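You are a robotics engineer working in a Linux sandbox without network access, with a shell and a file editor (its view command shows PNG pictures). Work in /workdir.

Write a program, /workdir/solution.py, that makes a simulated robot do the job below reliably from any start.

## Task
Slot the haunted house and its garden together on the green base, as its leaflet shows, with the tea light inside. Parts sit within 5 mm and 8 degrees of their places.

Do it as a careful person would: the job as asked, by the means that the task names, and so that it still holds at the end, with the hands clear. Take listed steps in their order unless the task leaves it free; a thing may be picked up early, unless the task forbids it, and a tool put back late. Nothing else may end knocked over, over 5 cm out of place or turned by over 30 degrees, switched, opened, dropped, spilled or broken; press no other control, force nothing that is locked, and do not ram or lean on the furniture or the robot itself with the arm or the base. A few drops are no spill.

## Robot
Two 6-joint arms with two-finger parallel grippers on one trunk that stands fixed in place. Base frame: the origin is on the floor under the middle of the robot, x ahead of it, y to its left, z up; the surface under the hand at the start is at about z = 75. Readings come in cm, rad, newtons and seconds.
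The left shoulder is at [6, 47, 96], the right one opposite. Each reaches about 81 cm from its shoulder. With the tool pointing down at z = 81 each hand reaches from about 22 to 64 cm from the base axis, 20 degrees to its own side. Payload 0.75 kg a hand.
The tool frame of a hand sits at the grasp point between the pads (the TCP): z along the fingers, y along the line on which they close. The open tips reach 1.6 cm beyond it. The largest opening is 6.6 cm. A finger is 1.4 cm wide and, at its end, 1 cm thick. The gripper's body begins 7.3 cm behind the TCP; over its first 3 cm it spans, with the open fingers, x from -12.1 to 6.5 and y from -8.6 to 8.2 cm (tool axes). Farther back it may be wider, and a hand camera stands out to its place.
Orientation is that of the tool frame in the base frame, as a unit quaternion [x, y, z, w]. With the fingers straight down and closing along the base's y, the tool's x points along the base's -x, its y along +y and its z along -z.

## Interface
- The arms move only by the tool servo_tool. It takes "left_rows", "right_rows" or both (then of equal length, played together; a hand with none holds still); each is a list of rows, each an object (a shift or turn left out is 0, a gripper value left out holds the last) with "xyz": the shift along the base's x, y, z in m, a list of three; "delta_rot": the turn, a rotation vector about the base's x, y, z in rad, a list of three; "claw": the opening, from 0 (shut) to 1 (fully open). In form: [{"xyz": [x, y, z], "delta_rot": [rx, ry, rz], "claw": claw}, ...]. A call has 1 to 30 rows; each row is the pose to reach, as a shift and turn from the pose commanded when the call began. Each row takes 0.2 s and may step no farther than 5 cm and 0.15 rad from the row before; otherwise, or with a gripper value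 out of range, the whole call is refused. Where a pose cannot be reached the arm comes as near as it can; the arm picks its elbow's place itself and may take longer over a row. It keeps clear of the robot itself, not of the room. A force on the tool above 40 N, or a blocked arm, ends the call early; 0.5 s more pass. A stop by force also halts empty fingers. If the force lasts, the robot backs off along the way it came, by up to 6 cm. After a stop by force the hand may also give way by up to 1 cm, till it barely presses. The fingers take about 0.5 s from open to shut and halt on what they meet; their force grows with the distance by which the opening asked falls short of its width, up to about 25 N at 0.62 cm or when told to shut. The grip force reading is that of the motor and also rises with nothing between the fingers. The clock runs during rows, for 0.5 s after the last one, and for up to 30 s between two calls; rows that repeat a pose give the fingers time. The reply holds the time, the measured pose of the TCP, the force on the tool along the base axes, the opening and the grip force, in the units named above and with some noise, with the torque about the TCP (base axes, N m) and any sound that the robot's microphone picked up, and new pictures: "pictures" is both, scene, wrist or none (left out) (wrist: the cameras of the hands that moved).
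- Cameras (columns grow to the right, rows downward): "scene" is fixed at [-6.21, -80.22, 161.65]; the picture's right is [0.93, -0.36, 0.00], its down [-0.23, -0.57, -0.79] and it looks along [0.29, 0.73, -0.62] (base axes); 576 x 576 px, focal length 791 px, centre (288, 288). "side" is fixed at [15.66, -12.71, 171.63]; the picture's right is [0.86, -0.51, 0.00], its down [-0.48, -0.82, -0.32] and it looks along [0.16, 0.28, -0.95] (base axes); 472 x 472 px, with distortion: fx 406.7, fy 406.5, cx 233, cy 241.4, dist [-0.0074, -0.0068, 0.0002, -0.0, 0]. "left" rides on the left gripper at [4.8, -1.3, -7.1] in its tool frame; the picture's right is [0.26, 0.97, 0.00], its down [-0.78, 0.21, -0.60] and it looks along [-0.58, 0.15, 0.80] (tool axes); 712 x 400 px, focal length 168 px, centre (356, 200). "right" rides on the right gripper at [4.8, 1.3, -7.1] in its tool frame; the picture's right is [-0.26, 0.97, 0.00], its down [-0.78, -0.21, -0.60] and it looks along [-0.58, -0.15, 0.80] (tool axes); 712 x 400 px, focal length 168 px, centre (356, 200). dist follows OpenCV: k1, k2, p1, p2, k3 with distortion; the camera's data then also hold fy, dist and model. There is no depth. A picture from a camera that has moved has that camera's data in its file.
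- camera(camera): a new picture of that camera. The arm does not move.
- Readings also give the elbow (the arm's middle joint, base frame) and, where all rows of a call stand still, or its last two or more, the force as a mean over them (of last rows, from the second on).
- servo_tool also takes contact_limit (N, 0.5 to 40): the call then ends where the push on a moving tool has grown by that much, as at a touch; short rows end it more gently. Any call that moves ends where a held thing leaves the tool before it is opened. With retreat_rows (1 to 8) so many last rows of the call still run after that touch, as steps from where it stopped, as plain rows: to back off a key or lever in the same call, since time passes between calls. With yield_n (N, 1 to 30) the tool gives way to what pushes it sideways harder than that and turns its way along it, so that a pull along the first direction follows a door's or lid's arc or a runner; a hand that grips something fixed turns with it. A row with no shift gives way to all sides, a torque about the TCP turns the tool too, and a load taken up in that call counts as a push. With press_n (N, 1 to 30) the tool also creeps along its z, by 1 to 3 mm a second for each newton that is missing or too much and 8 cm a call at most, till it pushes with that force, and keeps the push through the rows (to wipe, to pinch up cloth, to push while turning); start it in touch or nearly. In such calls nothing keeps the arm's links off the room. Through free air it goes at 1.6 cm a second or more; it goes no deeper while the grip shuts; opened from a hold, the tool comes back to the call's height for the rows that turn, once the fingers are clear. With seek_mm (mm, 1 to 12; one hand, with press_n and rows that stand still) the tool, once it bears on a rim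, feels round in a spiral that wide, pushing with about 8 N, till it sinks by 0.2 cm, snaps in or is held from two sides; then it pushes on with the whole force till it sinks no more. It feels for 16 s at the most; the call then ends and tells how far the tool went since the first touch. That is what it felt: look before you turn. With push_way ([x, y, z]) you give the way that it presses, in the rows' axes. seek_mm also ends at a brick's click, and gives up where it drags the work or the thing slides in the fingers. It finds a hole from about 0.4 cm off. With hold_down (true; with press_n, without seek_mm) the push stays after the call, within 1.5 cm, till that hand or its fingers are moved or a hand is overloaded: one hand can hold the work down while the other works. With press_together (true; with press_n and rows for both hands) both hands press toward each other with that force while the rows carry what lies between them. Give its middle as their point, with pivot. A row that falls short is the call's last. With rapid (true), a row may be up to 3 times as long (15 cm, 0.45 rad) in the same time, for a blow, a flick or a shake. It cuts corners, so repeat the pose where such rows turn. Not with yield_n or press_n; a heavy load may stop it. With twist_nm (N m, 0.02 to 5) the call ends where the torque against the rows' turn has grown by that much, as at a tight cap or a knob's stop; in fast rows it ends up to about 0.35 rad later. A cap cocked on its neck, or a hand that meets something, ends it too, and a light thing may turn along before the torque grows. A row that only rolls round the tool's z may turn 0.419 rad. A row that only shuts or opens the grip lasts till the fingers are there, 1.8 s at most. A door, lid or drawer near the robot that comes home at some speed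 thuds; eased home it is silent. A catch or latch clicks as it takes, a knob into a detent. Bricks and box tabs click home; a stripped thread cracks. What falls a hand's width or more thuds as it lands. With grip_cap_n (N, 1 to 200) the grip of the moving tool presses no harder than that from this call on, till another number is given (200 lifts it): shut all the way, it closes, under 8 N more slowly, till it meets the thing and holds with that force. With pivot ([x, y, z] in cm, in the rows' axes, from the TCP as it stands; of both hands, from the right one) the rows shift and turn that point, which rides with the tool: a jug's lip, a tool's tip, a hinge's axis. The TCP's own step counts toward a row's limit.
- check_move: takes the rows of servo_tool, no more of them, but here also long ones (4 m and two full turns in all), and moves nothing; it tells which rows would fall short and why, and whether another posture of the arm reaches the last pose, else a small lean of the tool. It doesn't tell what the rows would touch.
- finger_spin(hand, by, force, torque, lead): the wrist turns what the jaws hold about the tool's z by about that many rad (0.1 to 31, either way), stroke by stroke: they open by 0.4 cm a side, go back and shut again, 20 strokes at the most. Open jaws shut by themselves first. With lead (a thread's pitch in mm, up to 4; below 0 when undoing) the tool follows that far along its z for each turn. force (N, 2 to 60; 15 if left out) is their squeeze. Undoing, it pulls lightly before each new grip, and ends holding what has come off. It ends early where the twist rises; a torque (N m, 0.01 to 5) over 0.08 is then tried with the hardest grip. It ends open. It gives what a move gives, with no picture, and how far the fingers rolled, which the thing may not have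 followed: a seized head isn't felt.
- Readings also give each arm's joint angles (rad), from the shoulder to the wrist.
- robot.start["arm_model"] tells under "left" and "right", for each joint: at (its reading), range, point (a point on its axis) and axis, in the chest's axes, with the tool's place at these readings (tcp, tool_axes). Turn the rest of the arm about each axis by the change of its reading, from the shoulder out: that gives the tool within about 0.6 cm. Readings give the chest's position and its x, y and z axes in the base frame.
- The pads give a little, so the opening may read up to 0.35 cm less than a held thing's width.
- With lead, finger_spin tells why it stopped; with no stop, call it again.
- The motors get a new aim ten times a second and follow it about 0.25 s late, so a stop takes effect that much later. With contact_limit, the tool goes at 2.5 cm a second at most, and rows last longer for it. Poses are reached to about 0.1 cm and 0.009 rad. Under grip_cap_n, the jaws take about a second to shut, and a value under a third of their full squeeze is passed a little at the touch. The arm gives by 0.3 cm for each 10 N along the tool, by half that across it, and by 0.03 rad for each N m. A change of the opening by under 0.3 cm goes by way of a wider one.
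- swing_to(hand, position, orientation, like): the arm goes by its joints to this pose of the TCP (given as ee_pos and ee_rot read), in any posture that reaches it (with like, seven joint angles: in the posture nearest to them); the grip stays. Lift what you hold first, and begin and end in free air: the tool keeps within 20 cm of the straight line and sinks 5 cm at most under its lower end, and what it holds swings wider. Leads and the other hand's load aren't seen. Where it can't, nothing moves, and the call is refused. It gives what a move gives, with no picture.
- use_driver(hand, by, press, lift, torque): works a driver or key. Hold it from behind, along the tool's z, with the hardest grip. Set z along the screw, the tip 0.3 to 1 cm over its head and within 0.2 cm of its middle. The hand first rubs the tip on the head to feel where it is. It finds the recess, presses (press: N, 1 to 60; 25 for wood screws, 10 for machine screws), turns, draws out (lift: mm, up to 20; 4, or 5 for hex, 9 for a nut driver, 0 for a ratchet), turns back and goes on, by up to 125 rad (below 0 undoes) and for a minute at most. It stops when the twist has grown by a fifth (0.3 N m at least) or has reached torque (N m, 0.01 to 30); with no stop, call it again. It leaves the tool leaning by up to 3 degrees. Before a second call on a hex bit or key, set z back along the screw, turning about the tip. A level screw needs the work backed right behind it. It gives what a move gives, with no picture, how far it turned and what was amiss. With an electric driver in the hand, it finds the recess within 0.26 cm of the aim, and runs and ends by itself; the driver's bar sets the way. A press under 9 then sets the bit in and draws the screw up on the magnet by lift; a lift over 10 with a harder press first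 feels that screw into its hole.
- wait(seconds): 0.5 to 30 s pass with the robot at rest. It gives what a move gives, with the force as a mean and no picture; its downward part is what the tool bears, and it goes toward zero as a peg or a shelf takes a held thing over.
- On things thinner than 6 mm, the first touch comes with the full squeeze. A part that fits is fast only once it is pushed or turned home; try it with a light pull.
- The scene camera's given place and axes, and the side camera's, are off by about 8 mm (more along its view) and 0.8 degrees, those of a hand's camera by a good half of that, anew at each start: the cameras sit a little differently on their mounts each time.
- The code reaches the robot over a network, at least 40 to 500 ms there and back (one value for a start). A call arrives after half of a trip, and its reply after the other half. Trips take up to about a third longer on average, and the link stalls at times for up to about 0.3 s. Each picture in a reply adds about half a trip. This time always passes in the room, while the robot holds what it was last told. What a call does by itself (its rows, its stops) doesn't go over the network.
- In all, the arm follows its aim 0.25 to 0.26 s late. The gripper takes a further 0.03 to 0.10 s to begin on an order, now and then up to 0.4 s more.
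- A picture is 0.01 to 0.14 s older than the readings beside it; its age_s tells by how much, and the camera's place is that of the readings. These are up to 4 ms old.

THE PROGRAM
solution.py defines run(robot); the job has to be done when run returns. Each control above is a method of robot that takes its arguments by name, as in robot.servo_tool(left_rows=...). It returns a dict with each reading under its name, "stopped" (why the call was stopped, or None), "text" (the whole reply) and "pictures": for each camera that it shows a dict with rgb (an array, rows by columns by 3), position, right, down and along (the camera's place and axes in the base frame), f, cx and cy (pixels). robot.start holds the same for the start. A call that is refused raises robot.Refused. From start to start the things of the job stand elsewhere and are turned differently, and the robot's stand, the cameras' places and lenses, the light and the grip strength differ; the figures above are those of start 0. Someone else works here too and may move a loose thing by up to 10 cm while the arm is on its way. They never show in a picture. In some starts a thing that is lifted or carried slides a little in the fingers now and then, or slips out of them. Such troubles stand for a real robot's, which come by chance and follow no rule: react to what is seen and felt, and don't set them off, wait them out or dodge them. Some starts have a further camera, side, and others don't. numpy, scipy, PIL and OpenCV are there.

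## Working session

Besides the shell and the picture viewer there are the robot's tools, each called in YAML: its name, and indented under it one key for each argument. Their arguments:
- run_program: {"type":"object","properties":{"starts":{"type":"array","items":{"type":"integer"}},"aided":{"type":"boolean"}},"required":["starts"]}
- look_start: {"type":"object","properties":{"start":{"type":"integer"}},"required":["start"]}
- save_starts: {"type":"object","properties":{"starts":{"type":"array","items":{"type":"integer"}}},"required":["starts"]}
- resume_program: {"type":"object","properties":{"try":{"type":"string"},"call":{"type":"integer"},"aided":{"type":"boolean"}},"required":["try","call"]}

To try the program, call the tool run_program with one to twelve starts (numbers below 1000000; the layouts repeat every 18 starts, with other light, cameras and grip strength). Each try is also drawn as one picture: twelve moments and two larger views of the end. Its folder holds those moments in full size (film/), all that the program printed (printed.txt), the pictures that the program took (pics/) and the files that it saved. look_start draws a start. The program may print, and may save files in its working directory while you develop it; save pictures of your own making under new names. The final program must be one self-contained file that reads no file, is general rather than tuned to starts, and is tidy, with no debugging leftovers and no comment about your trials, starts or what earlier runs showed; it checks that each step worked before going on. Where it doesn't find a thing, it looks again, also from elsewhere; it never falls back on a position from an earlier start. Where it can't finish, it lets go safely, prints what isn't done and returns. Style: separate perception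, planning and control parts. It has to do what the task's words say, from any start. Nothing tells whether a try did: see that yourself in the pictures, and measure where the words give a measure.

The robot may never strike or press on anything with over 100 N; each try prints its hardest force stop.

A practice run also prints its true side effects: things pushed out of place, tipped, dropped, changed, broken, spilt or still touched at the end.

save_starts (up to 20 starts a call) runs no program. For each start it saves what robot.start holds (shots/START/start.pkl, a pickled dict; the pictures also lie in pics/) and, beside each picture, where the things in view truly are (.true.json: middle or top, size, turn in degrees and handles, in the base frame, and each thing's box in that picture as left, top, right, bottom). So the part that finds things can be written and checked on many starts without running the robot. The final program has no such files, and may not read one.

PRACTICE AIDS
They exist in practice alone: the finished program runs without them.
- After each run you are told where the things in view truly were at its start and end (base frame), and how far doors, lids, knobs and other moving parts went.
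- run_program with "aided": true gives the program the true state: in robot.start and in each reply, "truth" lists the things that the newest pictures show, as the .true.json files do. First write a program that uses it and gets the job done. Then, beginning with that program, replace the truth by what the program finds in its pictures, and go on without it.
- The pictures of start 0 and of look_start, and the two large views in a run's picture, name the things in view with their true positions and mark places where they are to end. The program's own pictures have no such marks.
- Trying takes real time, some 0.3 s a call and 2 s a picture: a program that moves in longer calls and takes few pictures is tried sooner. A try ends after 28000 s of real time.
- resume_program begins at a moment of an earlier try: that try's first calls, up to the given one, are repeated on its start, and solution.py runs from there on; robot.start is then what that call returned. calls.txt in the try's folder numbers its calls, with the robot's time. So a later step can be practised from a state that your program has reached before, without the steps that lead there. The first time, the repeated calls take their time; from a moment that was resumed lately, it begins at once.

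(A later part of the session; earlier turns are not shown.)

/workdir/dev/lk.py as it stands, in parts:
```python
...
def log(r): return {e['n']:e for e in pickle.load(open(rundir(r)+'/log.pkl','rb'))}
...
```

```bash
cd /workdir; sed -n 240,285p runs/014_start27/printed.txt | cut -c1-230; echo; echo ==== 32; sed -n 335,385p runs/014_start32/printed.txt | cut -c1-230
```

```text
[280 479s]     line True asked [ 0.19  0.12 -6.97] got [ 0.06  0.42 -6.91] force [-0.4, -0.8, 1.9] gap 1.87
[284 482s]     settle 4 calls -> 1.3 [ 0.24 -0.04  0.2 ] [ 0.58  1.62 -0.08]
[285 483s]   grip -> 0.00 gap 0.26 force 33.1
[288 487s]    look l: base (289, 0.81) F (82, 0.62)  in base [-7.31 -7.86  3.45] [-0.05 -0.03 -1.  ] tip [-0.   -0.28  3.72] lean 7 True 
[288 487s] put forked tree left base True [ 4.3 10.   0. ]
[293 504s]    look r: base (237, 0.74) F (45, 0.87) | l: base (155, 0.77) F (85, 0.77)  in base [ 4.03 10.39  4.14] [  -4.88    3.85 -179.55] tip [ 0.   -0.27  3.55] lean 7 True 
[294 506s]     settle 1 calls -> 0.8 [-0.17  0.15  0.05] [ 1.87  2.83 -0.24]
[296 508s]     settle 2 calls -> 0.9 [-0.03  0.1   0.2 ] [ 0.03 -0.11 -0.45]
[297 510s]    look l: base (103, 0.74) F (77, 0.77)  in base [4.4  9.95 1.36] [   0.85   -0.51 -179.46] tip [ 0.01 -0.3   3.48] lean 7 True 
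[297 510s]     settle 0 calls -> 0.6 [-0.09  0.03  0.14] [-0.05  0.05 -0.54]
[298 511s]     dip True asked 0.56 got [-0.14  0.09 -0.3 ] force [-0.9, 0.5, 4.7]
[299 512s]     line True asked [ 0.    0.   -0.85] got [ 0.05 -0.01 -0.8 ] force [1.7, 0.1, 2.2] gap 0.26
[300 513s]     line True asked [-0.05  0.01 -0.85] got [ 0.03  0.02 -0.21] force [-1.5, 2.2, 13.5] gap 0.26
[301 514s]     line True asked [-0.08 -0.02 -0.85] got [ 0. -0.  0.] force [-3.2, 1.7, 16.9] gap 0.26
[302 515s]    look r: base (233, 0.75) F (32, 0.78) | l: base (113, 0.75) F (74, 0.76)  in base [ 4.35 10.1  -0.01] [ -1.13   0.38 179.89] tip [ 0.   -0.27  3.53] lean 8 True 
[302 515s]   sits -> True h -0.01 [0.12 0.77]
[304 518s]   grip -> 1.10 gap 1.07 force 0.1
[306 521s]    look r: base (221, 0.72) F (78, 0.82) | l: base (188, 0.78) F (43, 0.87)  in base [ 4.32 10.09 -0.06] [  -0.01   -0.02 -179.96] 
[306 521s] ===== tall tree 
[306 521s] take tall tree right lean 9 pinch [0.  0.  7.4] at [ 49.4  -18.3   75.39] tilt 0 -> base False
[308 527s]    look r: base (0, 0.0) F (47, 0.89)  in base [ 14.37 -30.2   -1.08] [-0.22 -0.25  5.36] 
[309 529s]     settle 1 calls -> 0.7 [ 0.05 -0.18  0.01] [ 0.33 -0.4   0.33]
[310 531s]     line True asked [ 0.17 -0.06 -4.02] got [ 0.02  0.08 -4.09] force [1.0, 1.5, 2.2] gap 1.94
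[311 532s]     settle 1 calls -> 0.9 [-0.08  0.09 -0.13] [-0.47 -0.01  0.24]
[312 533s]   grip -> 0.00 gap 0.28 force 32.7
[315 537s]    look r: base (0, 0.0) F (51, 0.91)  in base [ 14.34 -30.37   3.3 ] [-0.74 -0.25  5.12] tip [-0.02 -0.11  7.33] lean 9 True 
[315 537s] put tall tree right base False [-7.4 -7.8 -1. ]
tall tree: it is not in the fingers
[316 541s] search ('tall tree', array([29.89,  6.04, 76.5 ]))
[316 541s] park right
[317 542s]    STOP stopped in row 1 (right hand): the held thing left the tool; the commanded pose is now the measured one
[317 542s]    TEXT heard: thud, thud, thud
tall tree: the arm could not make way
[317 542s] search ('tall tree', None)
[319 545s]    look l: base (307, 0.82) 
[321 549s]    look l: base (191, 0.81) 
[321 549s]    find tall tree 2 False  1.7s
[323 554s]    look r: base (215, 0.75) 
[325 558s]    look r: base (93, 0.83) 
[325 558s]    find tall tree 2 False  1.7s
[327 563s]    look r: base (201, 0.88) 
[329 566s]    look r: base (0, 0.0) 
[329 566s]    find tall tree 2 True None [ 44.68 -35.77  75.38] [ 124.19    0.5  -119.53] tilt 92 2.1s
tall tree: no grip was found for it
[329 566s] search ('tall tree', array([ 39.31, -36.31,  75.2 ]))
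[331 572s]    look r: base (0, 0.0) [('r', 'tall tree', (112, 0.18))]

==== 32
[425 695s]    look r: base (17, 0.85) F (77, 0.91)  in base [ 13.93 -29.88   3.59] [-0.91 -0.63  0.58] tip [-0.02  0.01  7.64] lean 11 True 
[425 695s] put tall tree right base False [-7.4 -7.8 -1. ]
[429 709s]    look l: base (344, 0.83) F (64, 0.82) | r: base (254, 0.84) F (64, 0.85)  in base [-7.7  -7.79  2.88] [-0.31 -0.68  0.38] tip [-0.02  0.01  7.6 ] lean 11 True 
[433 714s]     settle 4 calls -> 0.9 [0.05 0.09 0.19] [-0.22 -0.69 -0.34]
[434 714s]    look r: base (270, 0.86) F (71, 0.84)  in base [-7.35 -7.83  0.24] [0.33 0.61 0.22] tip [-0.02  0.02  7.62] lean 11 True 
[438 718s]     settle 4 calls -> 0.9 [ 0.04 -0.04 -0.14] [-0.68 -0.83  0.01]
[439 719s]     dip True asked 0.84 got [-0.15 -0.18 -0.63] force [0.7, 2.0, 1.3]
[440 720s]     line True asked [ 0.    0.   -0.85] got [ 0.16 -0.06 -0.7 ] force [-0.4, 0.2, 2.3] gap 0.28
[441 721s]     line True asked [-0.16  0.06 -0.71] got [ 0.03  0.03 -0.27] force [0.0, -0.8, 6.4] gap 0.28
[442 723s]    look l: base (333, 0.83) F (52, 0.77) | r: base (267, 0.85) F (58, 0.85)  in base [-7.44 -7.83 -1.08] [0.76 1.08 0.16] tip [-0.02 -0.    7.66] lean 11 True [('r', 'rear wall', (38, 0.31))]
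[442 723s]   sits -> True h -0.08 [0.15 1.34]
[444 726s]   grip -> 1.10 gap 1.07 force 0.0
[446 729s]    look l: base (333, 0.83) F (62, 0.79) | r: base (363, 0.86) F (34, 0.87)  in base [-7.46 -7.83 -1.09] [-0.03  0.18 -0.02] 
[446 729s] take tall tree left lean 9 pinch [ 0.  -2.2  6.8] at [33.57  3.8  75.41] tilt 0 -> forked tree True
[446 729s] park right
[449 740s]    look l: base (272, 0.8) F (79, 0.78)  in base [-7.46 -7.81 -1.09] [ 0.06  0.37 -0.05] 
[451 742s]     settle 2 calls -> 0.6 [-0.06 -0.07  0.18] [ 0.25 -0.51  0.08]
[452 746s]     line True asked [-0.07 -0.01 -4.79] got [-0.16 -0.13 -4.28] force [-0.1, -1.2, 2.6] gap 1.92
[453 746s]     settle 1 calls -> 0.3 [ 0.07 -0.01 -0.02] [0.48 0.77 0.16]
[454 748s]   grip -> 0.00 gap 0.24 force 27.0
[457 751s]    look l: base (260, 0.76) F (126, 0.77)  in base [-7.33 -7.72  3.32] [ 0.41  0.51 -0.38] tip [-0.02 -2.18  6.61] lean 9 True 
[457 751s] put tall tree left forked tree True [0. 0. 0.]
[460 762s]    look r: base (222, 0.67) F (110, 0.88) | l: base (126, 0.78) F (121, 0.76)  in base [ 4.51 10.3  12.45] [ 1.42 -3.44 90.34] tip [-0.02 -2.18  6.54] lean 9 True 
[461 763s]     settle 1 calls -> 0.5 [ 0.11 -0.06 -0.01] [-0.13  0.84 -0.  ]
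[463 767s]     settle 2 calls -> 0.6 [-0.04  0.08 -0.02] [0.51 0.01 0.19]
[464 767s]    look l: base (97, 0.86) F (123, 0.81)  in base [4.53 9.99 5.7 ] [-0.96 -0.99 90.86] tip [-0.03 -2.18  6.57] lean 9 True 
[464 767s]     settle 0 calls -> 0.6 [-0.04  0.06  0.04] [ 0.54  0.32 -0.08]
[465 769s]     dip True asked 0.64 got [-0.    0.13 -0.55] force [-0.3, 0.4, 1.7]
[466 770s]     line True asked [ 0.    0.   -0.85] got [-0.02  0.01 -0.79] force [1.6, -0.6, 2.2] gap 0.24
[467 772s]     line True asked [ 0.02 -0.01 -2.51] got [ 0.35  0.11 -1.56] force [3.8, -0.8, 11.2] gap 0.24
[468 773s]     line True asked [-0.34 -0.12 -2.54] got [ 0.74  0.1  -0.41] force [5.8, -1.1, 19.3] gap 0.25
[469 774s]     line True asked [-1.08 -0.22 -2.15] got [0. 0. 0.] force [5.3, -1.0, 20.6] gap 0.24
[470 775s]    look r: base (218, 0.65) F (43, 0.81) | l: base (61, 0.68) F (140, 0.8)  in base [ 4.54 10.19  2.88] [ 5.34  6.61 91.86] tip [-0.04 -2.24  6.43] lean 2 True [('l', 'forked tree', (60, 0.04))]
[470 775s]   sits -> False h 2.93 [3.03 7.93]
[473 779s]    look r: base (213, 0.66) F (55, 0.88) | l: base (73, 0.81) F (137, 0.79)  in base [ 4.44 10.28  5.93] [ 4.88  6.31 91.9 ] tip [-0.03 -2.24  6.42] lean 1 True [('l', 'forked tree', (53, 0.06))]
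[475 781s]     settle 2 calls -> 0.4 [ 0.02  0.14 -0.29] [ 0.33 -0.06 -0.27]
[479 784s]     settle 4 calls -> 1.0 [ 0.04  0.16 -0.17] [ 0.88 -0.23  0.24]
[480 785s]    look l: base (53, 0.71) F (133, 0.71)  in base [4.53 9.91 5.83] [-1.33 -0.47 90.47] tip [-0.04 -2.25  6.47] lean 2 True [('l', 'forked tree', (66, 0.05))]
[480 785s]     settle 0 calls -> 0.4 [ 0.03  0.06 -0.1 ] [ 0.39 -0.25  0.35]
[481 787s]     dip True asked 0.78 got [-0.05  0.03 -0.79] force [-1.2, 1.6, 0.4]
[482 788s]     line True asked [ 0.    0.   -1.15] got [ 0.17 -0.11 -0.93] force [1.6, -0.6, 2.4] gap 0.24
[483 790s]     line True asked [-0.17  0.11 -2.51] got [-0.15  0.12 -2.33] force [1.7, 0.1, 2.4] gap 0.24
[484 791s]     line True asked [-0.02 -0.01 -1.55] got [ 0.07 -0.01 -1.3 ] force [0.5, -0.4, 2.0] gap 0.24
[485 792s]     line True asked [-0.09  0.   -1.16] got [ 0.13 -0.03 -0.28] force [0.9, 1.3, 9.3] gap 0.24
[486 793s]     line True asked [-0.22  0.03 -1.19] got [ 0.06 -0.   -0.05] force [-0.7, 1.7, 12.9] gap 0.25
[487 794s]    look r: base (216, 0.67) F (11, 0.83) | l: base (62, 0.77) F (128, 0.67)  in base [4.45 9.93 0.23] [ 1.3   1.41 90.77] tip [-0.05 -2.27  6.51] lean 5 True [('l', 'forked tree', (145, 0.03))]
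[487 794s]   sits -> True h 0.28 [0.39 2.  ]
[489 797s]   grip -> 1.10 gap 1.09 force 0.2
[491 800s]    look r: base (214, 0.64) F (33, 0.85) | l: base (84, 0.81) F (77, 0.7)  in base [4.52 9.97 0.25] [ 0.36  0.16 90.97] [('l', 'leaflet', (69, 0.31)), ('l', 'forked tree', (65, 0.03))]
[491 800s] ===== gravestone 
[491 800s] take gravestone right lean 9 pinch [0. 0. 2.] at [45.79 -9.71 76.49] tilt 0 -> base False
```

```bash
cd /workdir; python3 - <<'E'
import sys;sys.path.insert(0,'dev')
from lk import *
L=log('14.27')
for n in range(312,319):
    e=L[n];print(n,e['time_s'],e['right_finger_gap'],e['right_gripper_force'],e['right_ee_pos'],len(e['args'].get('right_rows',[])),e['stopped'])
print(L[316]['text'][:1500])
E
python3 dev/lk.py 14.32 460r,464l,470l,470r,473l,473r 4 both 3
```

```text
312 533.4 0.28 32.7 [49.09, -18.24, 84.22] 2 None
313 534.8 0.28 32.7 [49.05, -18.48, 85.55] 4 None
314 536.3 0.28 33.0 [49.18, -18.44, 88.54] 4 None
315 537.1 0.28 32.6 [49.19, -18.44, 88.58] 1 None
316 541.3 0.01 23.7 [29.65, 5.95, 88.31] 14 None
317 542.3 0.01 23.5 [29.86, 5.71, 88.09] 20 stopped in row 1 (right hand): the held thing left the tool; the commanded pose is now the measured one
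318 544.5 0.01 23.1 [29.69, 5.78, 88.31] 0 None
time_s: 541.3
left_ee_pos: [43.02, 23.16, 91.19]
left_ee_rot: [-0.689, 0.719, -0.062, -0.066]
left_wrist_force: [0.9, 0.1, -1.0]
left_wrist_torque: [-0.03, 0.02, 0.01]
left_finger_gap: 1.07
left_gripper_force: 0.1
left_joint angles: [0.497, 0.311, 0.0, 1.67, 0.183, 1.087, 1.946]
left_elbow: [18.93, 40.09, 122.93]
right_ee_pos: [29.65, 5.95, 88.31]
right_ee_rot: [-0.68, 0.73, 0.031, 0.064]
right_wrist_force: [0.5, 0.8, 1.4]
right_wrist_torque: [-0.03, 0.04, 0.06]
right_finger_gap: 0.01
right_gripper_force: 23.7
right_joint angles: [1.148, 0.796, 0.0, 0.93, 0.007, 1.276, -0.353]
right_elbow: [16.32, -23.76, 112.96]
right joints allow a turn about the tool's z of: [3.316, -2.618]
chest position: [0.09, 0.04, 96.03]
chest axes: [[1.0, 0.0, 0.0], [0.0, 1.0, 0.0], [0.0, 0.0, 1.0]]
```

View /workdir/dev/a.png

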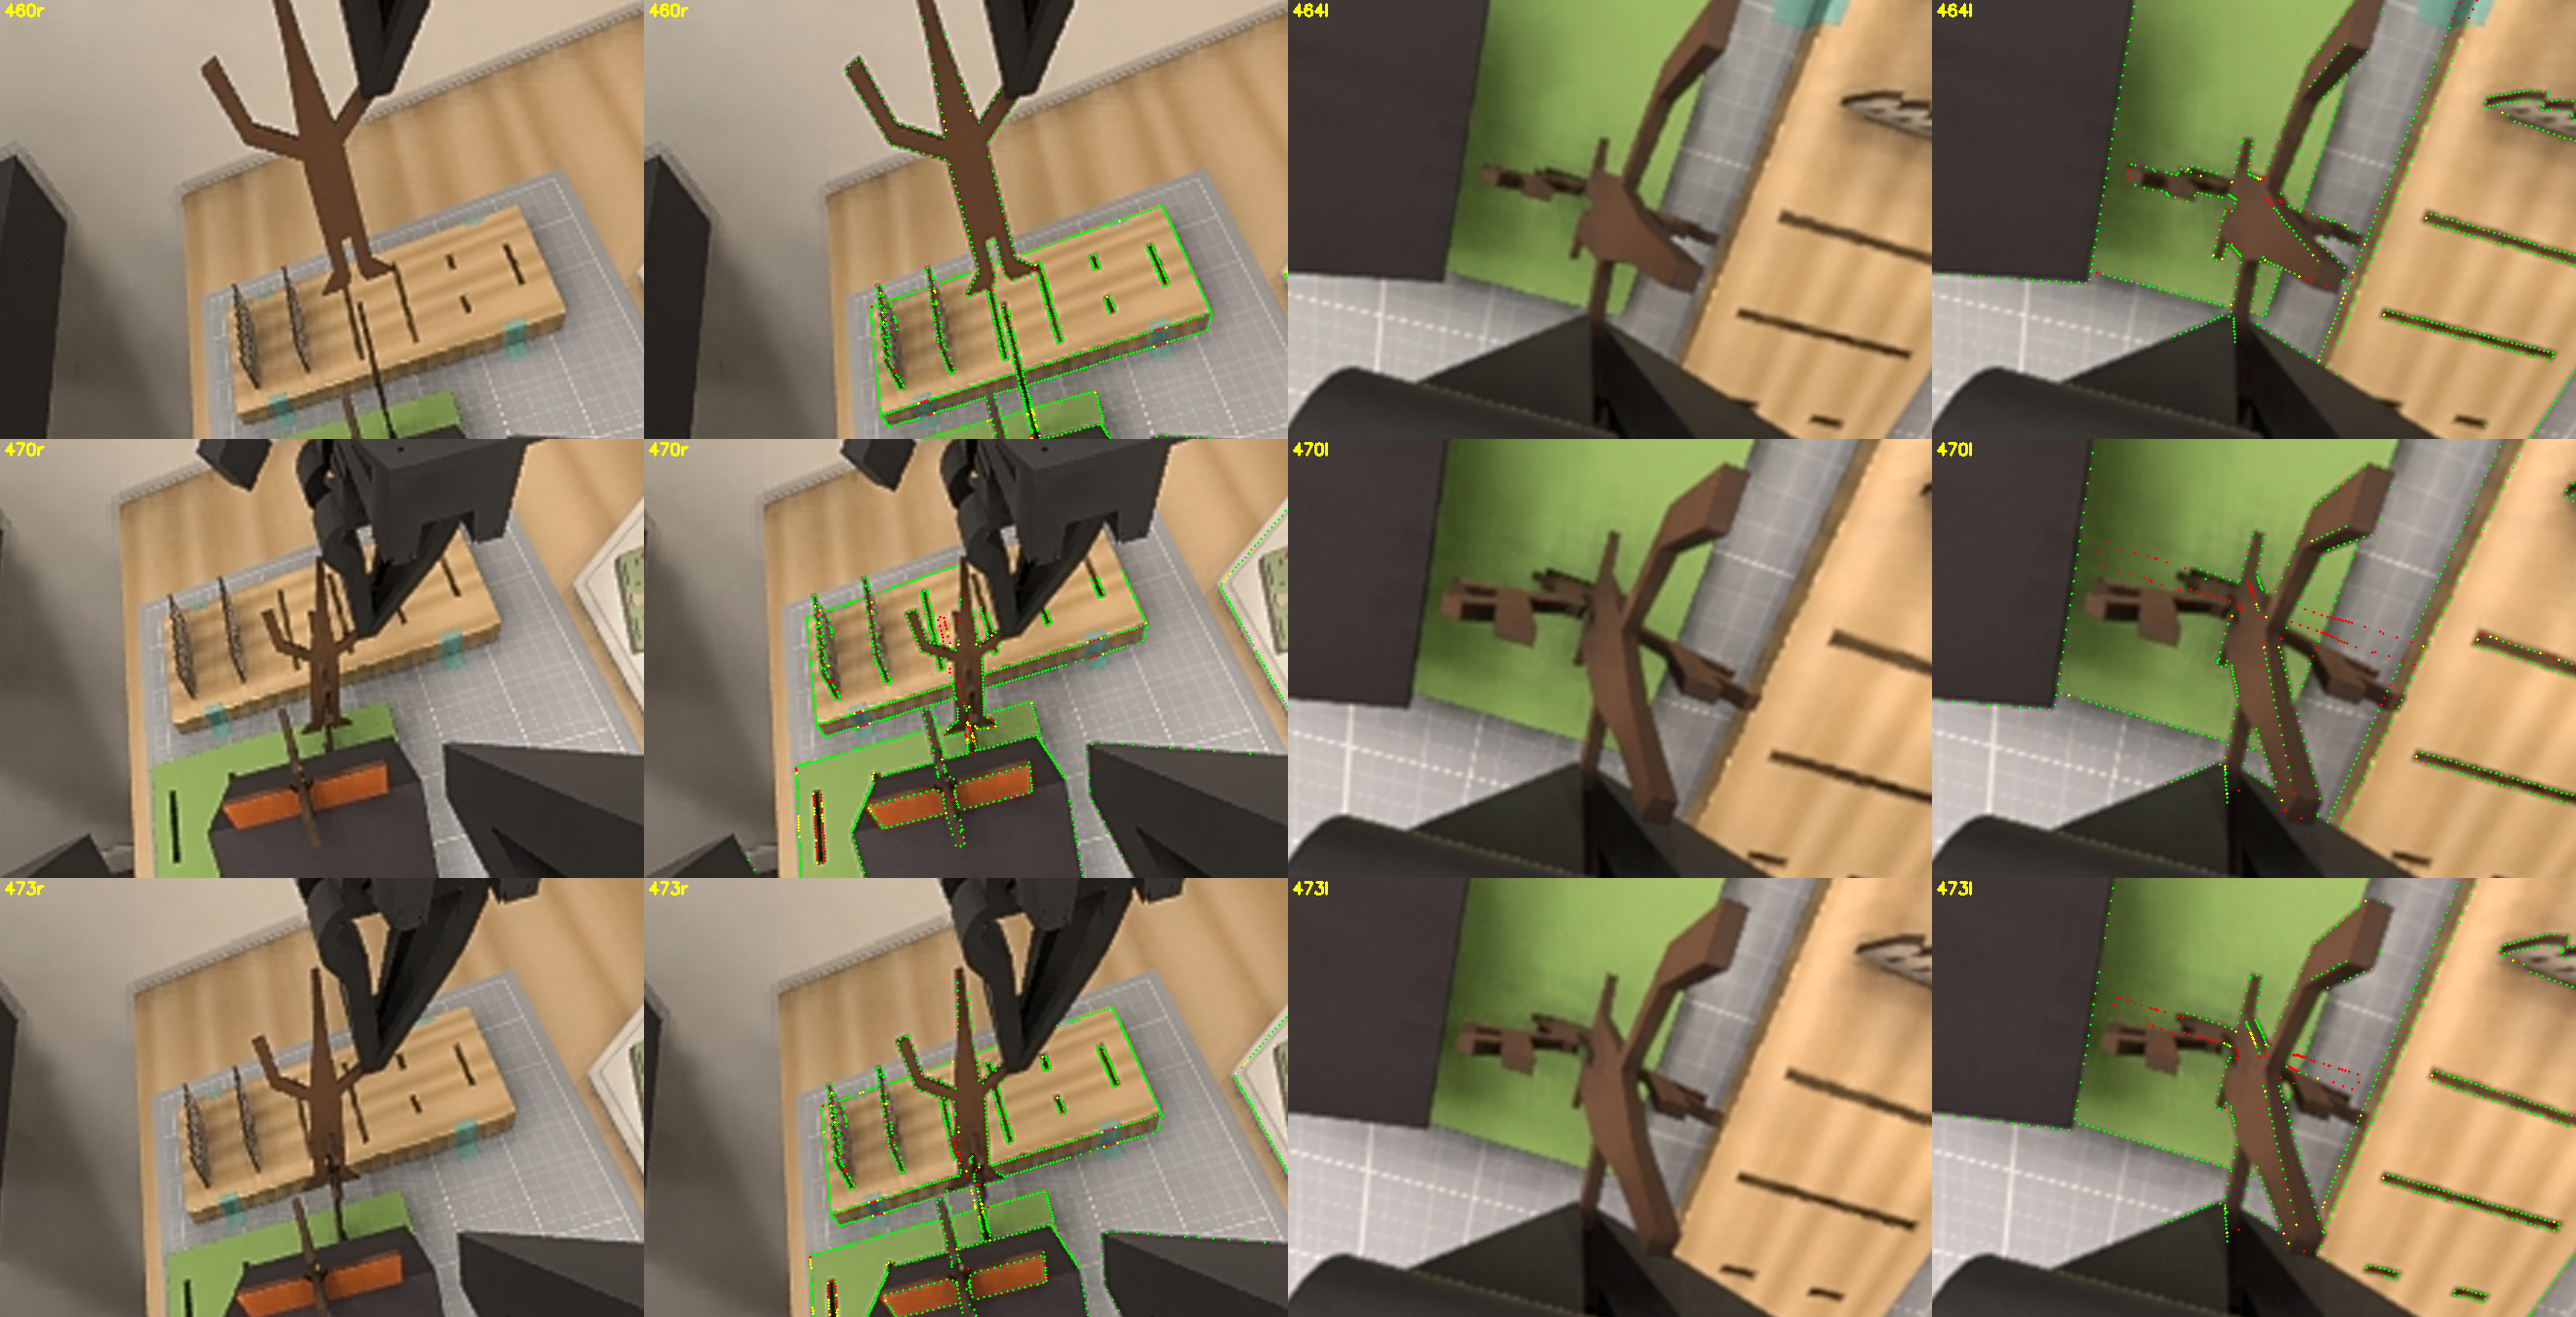

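```bash
cd /workdir; for d in runs/013_start* runs/014_start*; do echo "== $d"; awk '/put tall tree .* forked tree True/{p=1} /grip -> 1.10|does not go in|not in the fingers/{p=0} p' $d/printed.txt | grep -E "look|line|dip|sits" | sed -E 's/base \([0-9]+, [0-9.]+\) //g; s/\[[0-9]+ [0-9]+s\] *//; s/ +/ /g; s/asked \[[^]]* (-?[0-9.]+) ?\] got/ask \1 got/; s/gap.*//; s/look.*in base/look/' | awk '/^look/{l=$0; if(!q)next} /^dip/&&!q{print l;q=1} {if(q)print} /^sits/{exit}' | cut -c1-120; done
```

```text
== runs/013_start18
look [4.31 9.92 5.73] [-1. -0.17 90.04] tip [-0.04 -2.59 6.9 ] lean 7 True [('l', 'leaflet', (73, 0.33))]
dip True asked 0.68 got [-0.26 0.21 -0.78] force [1.5, -0.5, 1.0]
line True ask -0.85 got [ 0.09 -0. -0.83] force [0.1, -0.9, 1.9] 
line True ask -2.49 got [ 0.02 0.03 -2.46] force [0.3, -0.1, 2.9] 
line True ask -1.44 got [-0.03 0.03 -1.25] force [0.5, -0.5, 2.2] 
line True ask -0.86 got [ 0.01 -0.04 -0.46] force [1.0, -0.9, 5.4] 
line True ask -0.86 got [ 0.06 -0.04 -0.1 ] force [0.1, 0.8, 9.4] 
look [ 4.16 10.08 -0.03] [-0.21 0.87 90.7 ] tip [-0.04 -2.61 6.9 ] lean 6 True [('l', 'forked tree', (81, 0.04))]
sits -> True h 0.03 [0.17 1.26]
== runs/013_start21
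look [4.39 9.86 5.4 ] [-1.68 0.95 90.56] tip [-0.03 -2.29 6.83] lean 9 True [('l', 'leaflet', (62, 0.17))]
dip True asked 0.47 got [-0.04 0.13 -0.43] force [-0.7, -0.2, 1.8]
line True ask -0.85 got [-0.08 0.06 -0.89] force [-0.1, -0.7, 2.2] 
line True ask -2.51 got [ 0.09 -0.01 -2.52] force [1.1, -0.2, 1.4] 
line True ask -1.46 got [-0.11 0.06 -1.43] force [0.4, -1.6, 1.2] 
line True ask -0.86 got [ 0.11 -0.08 -0.22] force [-1.1, 0.5, 10.6] 
line True ask -0.87 got [ 0.12 0.08 -0.06] force [1.4, 0.5, 15.3] 
look [ 4.13 10.07 -0.02] [ 0.59 2.65 91.4 ] tip [-0.03 -2.35 6.86] lean 6 True 
sits -> True h 0.17 [0.2 2.56]
== runs/013_start23
look [4.4 9.96 5.56] [-0.91 -0.78 90.41] tip [-0.03 -2.43 6.95] lean 9 True 
dip True asked 0.51 got [-0.08 -0. -0.25] force [-0.6, -0.4, 0.9]
line True ask -0.85 got [ 0.04 -0.02 -0.81] force [1.0, -1.2, 2.4] 
line True ask -2.5 got [-0.09 0.05 -2.44] force [0.8, -0.4, 1.7] 
line True ask -1.83 got [-0.05 0.04 -1.81] force [1.3, -0.1, 2.0] 
line True ask -0.85 got [ 0.02 -0.01 -0.33] force [4.0, -1.2, 8.7] 
line True ask -0.84 got [ 0.07 -0.04 -0.07] force [3.5, -1.2, 13.6] 
look [ 4.07 9.99 -0.07] [ 0.67 1.01 90.46] tip [-0.04 -2.48 6.99] lean 6 True [('l', 'forked tree', (79, 0.04))]
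sits -> True h -0.01 [0.16 1.21]
== runs/013_start25
look [ 4.38 10.13 5.74] [-1.67 0.6 90.26] tip [-0.03 -2.08 6.98] lean 9 True 
dip True asked 0.67 got [-0.04 0.03 -0.66] force [0.2, -0.3, 2.1]
line True ask -0.85 got [-0.06 0.05 -0.71] force [1.2, -0.2, 1.0] 
line True ask -2.5 got [-0.03 0.06 -2.34] force [-0.4, 0.1, 2.7] 
line True ask -1.79 got [ 0.03 -0.03 -1.69] force [0.3, -0.1, 1.6] 
line True ask -0.85 got [ 0.07 -0.03 -0.4 ] force [0.2, 0.3, 6.8] 
line True ask -0.85 got [ 0.13 0.03 -0.06] force [-0.2, 1.2, 13.3] 
look [ 4.25 10.11 -0.06] [-0.38 1.56 90.39] tip [-0.03 -2.07 6.96] lean 8 True [('l', 'forked tree', (86, 0.15))]
sits -> True h -0.03 [0.09 1.22]
== runs/013_start29
look [ 4.52 10.25 5.25] [-0.76 0.11 90.72] tip [-0.04 -2.19 6.98] lean 9 True 
dip True asked 0.55 got [-0.13 0.08 -0.57] force [-0.9, -1.2, 0.4]
line True ask -0.85 got [ 0.11 0.05 -0.8 ] force [-0.2, -0.5, 1.0] 
line True ask -2.5 got [-0.04 0.03 -2.52] force [0.4, -0.8, 2.2] 
line True ask -1.49 got [-0.09 -0.06 -1.47] force [0.2, -0.6, 2.6] 
line True ask -0.85 got [ 0.08 0. -0.42] force [-1.2, 1.0, 9.2] 
line True ask -0.74 got [ 0.09 -0.05 -0.04] force [0.2, -0.3, 12.2] 
look [ 4.26 10.12 -0.08] [ 0.04 1.81 91.22] tip [-0.03 -2.19 6.94] lean 7 True [('l', 'forked tree', (82, 0.04))]
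sits -> True h -0.04 [0.14 1.83]
== runs/013_start34
look [ 4.46 10.1 5.6 ] [-0.84 -0.76 90.15] tip [-0.02 -2.25 6.88] lean 1 True 
dip True asked 0.70 got [-0.18 0.05 -0.69] force [-3.0, 1.9, 0.1]
line True ask -0.85 got [ 0.02 -0.02 -0.92] force [0.8, -0.3, 2.4] 
line True ask -2.51 got [-0.01 0. -2.47] force [0.8, -1.4, 1.6] 
line True ask -1.46 got [ 0.12 0.04 -1.37] force [0.9, -1.5, 2.5] 
line True ask -0.86 got [ 0.05 -0.03 -0.3 ] force [2.5, -0.7, 5.6] 
line True ask -0.87 got [ 0.05 0.09 -0.16] force [0.5, -0.9, 11.8] 
line True ask -0.77 got [ 0.02 -0.01 0. ] force [1.3, -0.6, 12.2] 
look [ 4.2 10.08 -0.03] [ 0.3 0.64 90.75] tip [-0.03 -2.28 6.85] lean 2 True [('l', 'forked tree', (156, 0.09))]
sits -> True h 0.02 [0.13 0.85]
== runs/014_start20
look [4.29 9.99 5.67] [-1.24 -0.24 90.34] tip [-0.03 -2.28 6.99] lean 8 True 
dip True asked 0.56 got [-0.03 0.07 -0.51] force [-0.5, 0.2, 0.4]
line True ask -0.85 got [ 0.17 -0.09 -0.73] force [1.3, -0.9, 1.6] 
line True ask -2.51 got [-0.13 0.11 -2.46] force [0.6, -2.0, 2.4] 
line True ask -1.69 got [ 0.01 0.03 -1.49] force [1.4, -1.1, 1.4] 
line True ask -0.85 got [-0.06 -0. -0.52] force [-0.5, -0.7, 5.6] 
line True ask -0.84 got [ 0.09 -0.05 -0.01] force [-0.9, 0.9, 12.8] 
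look [ 4.27 10.14 -0.02] [-0.15 0.36 89.79] tip [-0.03 -2.28 6.96] lean 7 True [('l', 'forked tree', (98, 0.14))]
sits -> True h -0.00 [0.11 0.46]
== runs/014_start22
look [4.47 9.9 5.78] [-1.59 -0.36 90.27] tip [-0.04 -2.09 6.72] lean 9 True 
dip True asked 0.71 got [-0.1 0.15 -0.91] force [-2.5, 1.0, 1.3]
line True ask -0.85 got [ 0.03 -0.01 -0.73] force [0.5, -0.6, 2.4] 
line True ask -2.51 got [ 0.01 0.03 -2.51] force [0.7, -0.4, 1.2] 
line True ask -1.41 got [-0.02 -0.01 -1.21] force [1.6, -1.1, 1.7] 
line True ask -0.87 got [ 0.04 -0.03 -0.55] force [3.6, -0.5, 7.6] 
line True ask -0.8 got [ 0.1 0.05 -0.01] force [1.2, 0.6, 13.5] 
look [ 4.22 10.08 -0.03] [ 0.39 0.55 90.64] tip [-0.04 -2.1 6.71] lean 8 True [('l', 'forked tree', (96, 0.16))]
sits -> True h 0.00 [0.09 0.76]
== runs/014_start26
look [4.66 9.85 5.88] [-1.3 0.16 90.18] tip [-0.03 -2.09 6.74] lean 9 True 
dip True asked 0.82 got [-0.12 0.09 -1.1 ] force [-2.8, 0.8, 0.0]
line True ask -0.85 got [ 0.14 -0.09 -0.64] force [0.0, -1.0, 0.8] 
line True ask -2.52 got [-0.06 0.09 -2.21] force [0.8, -1.1, 2.0] 
line True ask -1.71 got [ 0.01 0.08 -1.43] force [1.0, -0.9, 1.9] 
line True ask -0.86 got [-0.02 -0.02 -0.5 ] force [0.8, -0.4, 2.3] 
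line True ask -0.86 got [ 0.07 -0.04 -0.13] force [0.5, 0.5, 11.9] 
line True ask -0.8 got [0. 0. 0.] force [1.0, 0.5, 13.0] 
look [ 4.38 10.01 -0.03] [ 0.64 0.7 90.48] tip [-0.03 -2.1 6.76] lean 8 True [('l', 'forked tree', (101, 0.13))]
sits -> True h 0.01 [0.09 0.99]
== runs/014_start27
== runs/014_start28
look [4.36 9.91 5.59] [-0.25 0.31 90.47] tip [-0.03 -2.16 6.98] lean 9 True 
dip True asked 0.54 got [-0. 0.11 -0.57] force [-2.3, 0.0, 1.0]
line True ask -0.85 got [-0.07 0.06 -0.71] force [0.4, -0.9, 2.3] 
line True ask -2.51 got [-0.02 0.05 -2.29] force [0.6, -0.3, 2.2] 
line True ask -1.79 got [-0.06 0.05 -1.63] force [-0.1, -0.1, 2.3] 
line True ask -0.86 got [ 0.06 -0.04 -0.38] force [0.2, 0.1, 9.5] 
line True ask -0.87 got [ 0.04 -0.03 -0.05] force [-0.9, 1.5, 13.5] 
look [ 4.23 10.11 0.01] [ 0.39 0.09 90.58] tip [-0.03 -2.14 6.95] lean 8 True [('l', 'forked tree', (66, 0.06))]
sits -> True h 0.05 [0.12 0.7 ]
== runs/014_start30
look [ 4.66 10.05 5.79] [-1.38 -0.68 90.26] tip [-0.03 -2.08 6.62] lean 9 True 
dip True asked 0.73 got [-0.1 0.09 -0.91] force [0.4, 0.3, 1.8]
line True ask -0.85 got [ 0.1 -0.04 -0.8 ] force [-0.2, -0.8, 1.7] 
line True ask -2.5 got [-0.19 0.08 -2.57] force [-1.2, 0.5, 1.3] 
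line True ask -1.3 got [ 0.19 -0.09 -1.22] force [0.7, -0.5, 2.5] 
line True ask -0.84 got [-0.02 -0.02 -0.48] force [2.5, -0.2, 9.5] 
line True ask -0.74 got [ 0.14 0.03 -0.04] force [0.7, 0.1, 12.0] 
look [ 4.27 10.03 -0.02] [ 1.41 1.57 90.65] tip [-0.03 -2.07 6.59] lean 7 True 
sits -> True h 0.05 [0.06 1.69]
== runs/014_start31
look [4.53 9.99 5.54] [ 1.37 2.4 90.09] tip [-0.03 -2.28 6.9 ] lean 8 True 
dip True asked 0.51 got [-0.08 0.1 -0.51] force [-0.4, -0.3, 1.3]
line True ask -0.85 got [-0. 0.02 -0.83] force [0.3, -1.4, 1.2] 
line True ask -2.51 got [-0. 0.09 -2.49] force [0.6, -1.1, 1.3] 
line True ask -1.52 got [-0.04 0.01 -1.54] force [0.5, -0.3, 1.8] 
line True ask -0.85 got [ 0.04 -0.05 -0.21] force [0.2, 0.2, 12.8] 
line True ask -0.86 got [ 0.09 -0.04 -0.02] force [-1.0, 0.4, 15.3] 
look [ 4.35 10.08 -0.01] [ 2.8 3.3 90.4] tip [-0.03 -2.3 6.88] lean 7 True 
sits -> True h 0.06 [0.14 1.07]
== runs/014_start32
look [4.53 9.99 5.7 ] [-0.96 -0.99 90.86] tip [-0.03 -2.18 6.57] lean 9 True 
dip True asked 0.64 got [-0. 0.13 -0.55] force [-0.3, 0.4, 1.7]
line True ask -0.85 got [-0.02 0.01 -0.79] force [1.6, -0.6, 2.2] 
line True ask -2.51 got [ 0.35 0.11 -1.56] force [3.8, -0.8, 11.2] 
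line True ask -2.54 got [ 0.74 0.1 -0.41] force [5.8, -1.1, 19.3] 
line True ask -2.15 got [0. 0. 0.] force [5.3, -1.0, 20.6] 
look [ 4.54 10.19 2.88] [ 5.34 6.61 91.86] tip [-0.04 -2.24 6.43] lean 2 True [('l', 'forked tree', (60, 0.04))]
sits -> False h 2.93 [3.03 7.93]
== runs/014_start33
look [4.41 9.93 5.61] [-1.42 0.11 89.55] tip [-0.03 -2.22 6.8 ] lean 8 True [('l', 'leaflet', (50, 0.21))]
dip True asked 0.57 got [ 0.05 0.02 -0.49] force [-1.0, 0.6, 0.5]
line True ask -0.85 got [ 0.13 -0.07 -0.72] force [1.3, -0.1, 2.5] 
line True ask -2.51 got [-0.04 0.08 -2.4 ] force [0.3, 0.0, 2.3] 
line True ask -1.78 got [ 0.04 -0.01 -1.53] force [-0.1, -0.2, 1.4] 
line True ask -0.87 got [-0.17 0.09 -0.61] force [1.6, -0.3, 4.0] 
line True ask -0.78 got [ 0.12 0.02 -0.05] force [-1.5, 1.5, 12.3] 
look [ 4.27 9.99 -0.09] [ 0.04 0.98 90.23] tip [-0.03 -2.22 6.81] lean 6 True 
sits -> True h -0.04 [0.11 1.08]
== runs/014_start35
look [ 4.52 10. 5.86] [-1. -0.69 90.7 ] tip [-0.02 -2.28 6.79] lean 8 True 
dip True asked 0.81 got [ 0.13 -0.03 -0.59] force [-0.1, -0.9, 2.7]
line True ask -0.85 got [ 0.14 -0.08 -0.71] force [0.6, -0.7, 2.5] 
line True ask -0.86 got [-0.03 0.02 -0.79] force [1.0, -0.9, 1.5] 
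line True ask -2.51 got [ 0.16 0.16 -1.92] force [2.3, -1.8, 8.4] 
line True ask -1.61 got [ 0.15 0.04 -1.12] force [1.4, -0.7, 7.4] 
line True ask -0.87 got [ 0.07 -0.04 -0.06] force [3.4, -0.8, 10.6] 
look [4.14 9.99 1.23] [ 5.67 6.61 90.6 ] tip [-0.03 -2.36 6.66] lean 2 True [('l', 'forked tree', (84, 0.06))]
sits -> False h 1.28 [1.32 7.83]
== runs/014_start37
look [4.7 9.76 5.51] [-1.13 0.41 91.04] tip [-0.03 -2.12 6.9 ] lean 9 True 
dip True asked 0.73 got [ 0.04 0.07 -0.42] force [-1.7, 0.3, 1.4]
line True ask -0.85 got [-0.06 0.04 -1.06] force [0.9, -0.6, 1.7] 
line True ask -2.49 got [ 0.47 0.04 -1.59] force [5.3, -2.0, 11.3] 
line True ask -2.47 got [ 0.51 0.02 -0.47] force [5.6, -2.4, 18.3] 
line True ask -2. got [0. 0. 0.] force [5.6, -1.9, 18.7] 
look [ 4.56 10.28 2.89] [ 5.36 6.53 91.01] tip [-0.03 -2.13 6.5 ] lean 1 True [('l', 'forked tree', (61, 0.08))]
sits -> False h 2.94 [3.05 7.6 ]
== runs/014_start42
look [4.32 9.99 5.48] [ 0.67 -1.41 -89.94] tip [0.02 2.32 6.67] lean 27 True 
dip True asked 0.74 got [-0.16 0.01 -0.84] force [0.6, 0.3, 1.4]
line True ask -0.85 got [-0.01 0.01 -0.87] force [1.6, 0.2, 1.5] 
line True ask -2.5 got [-0.11 -0.06 -2.45] force [1.4, 0.3, 2.5] 
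line True ask -1.44 got [ 0.1 -0.03 -1.24] force [1.6, -0.6, 2.7] 
line True ask -0.83 got [-0.02 0.03 -0.5 ] force [3.1, -0.7, 6.2] 
line True ask -0.84 got [ 0.08 0. -0.02] force [2.2, 1.1, 13.0] 
look [ 4.17 10.01 -0.07] [ -0.13 -0.11 -90.03] tip [0.02 2.33 6.7 ] lean 26 True [('l', 'forked tree', (108, 0.13))]
sits -> True h -0.06 [0.13 0.04]
```

```bash
cd /workdir; ls runs/014_start27 runs/014_start27/film | head -60; grep -n -E "^ *31[3-8]\b" runs/014_start27/calls.txt | cut -c1-250; ls runs/014_start27/pics | sed -n 1,5p
```

```text
runs/014_start27:
calls.txt
end.pkl
film
film.png
log.pkl
looks.pkl
pics
printed.txt
solution.py
state_113.pkl
state_142.pkl
state_173.pkl
state_197.pkl
state_244.pkl
state_306.pkl
state_398.pkl
state_445.pkl
state_473.pkl
state_504.pkl
state_55.pkl
state_550.pkl
state_595.pkl
state_6.pkl
state_626.pkl
state_651.pkl
state_80.pkl

runs/014_start27/film:
00_0s.png
01_60s.png
02_100s.png
03_146s.png
04_204s.png
05_287s.png
06_403s.png
07_557s.png
08_776s.png
09_915s.png
10_1069s.png
11_1239s.png
313:313 534.8 s servo_tool
314:314 536.3 s servo_tool
315:315 537.1 s servo_tool
316:316 541.3 s servo_tool
317:317 542.3 s servo_tool
318:318 544.5 s servo_tool
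000_left.json
000_left.png
000_right.json
000_right.png
000_scene.json
```

```bash
cd /workdir; python3 dev/lk.py 14.27 315,319,321,329 2 full 1
```

```text
(no output)
```

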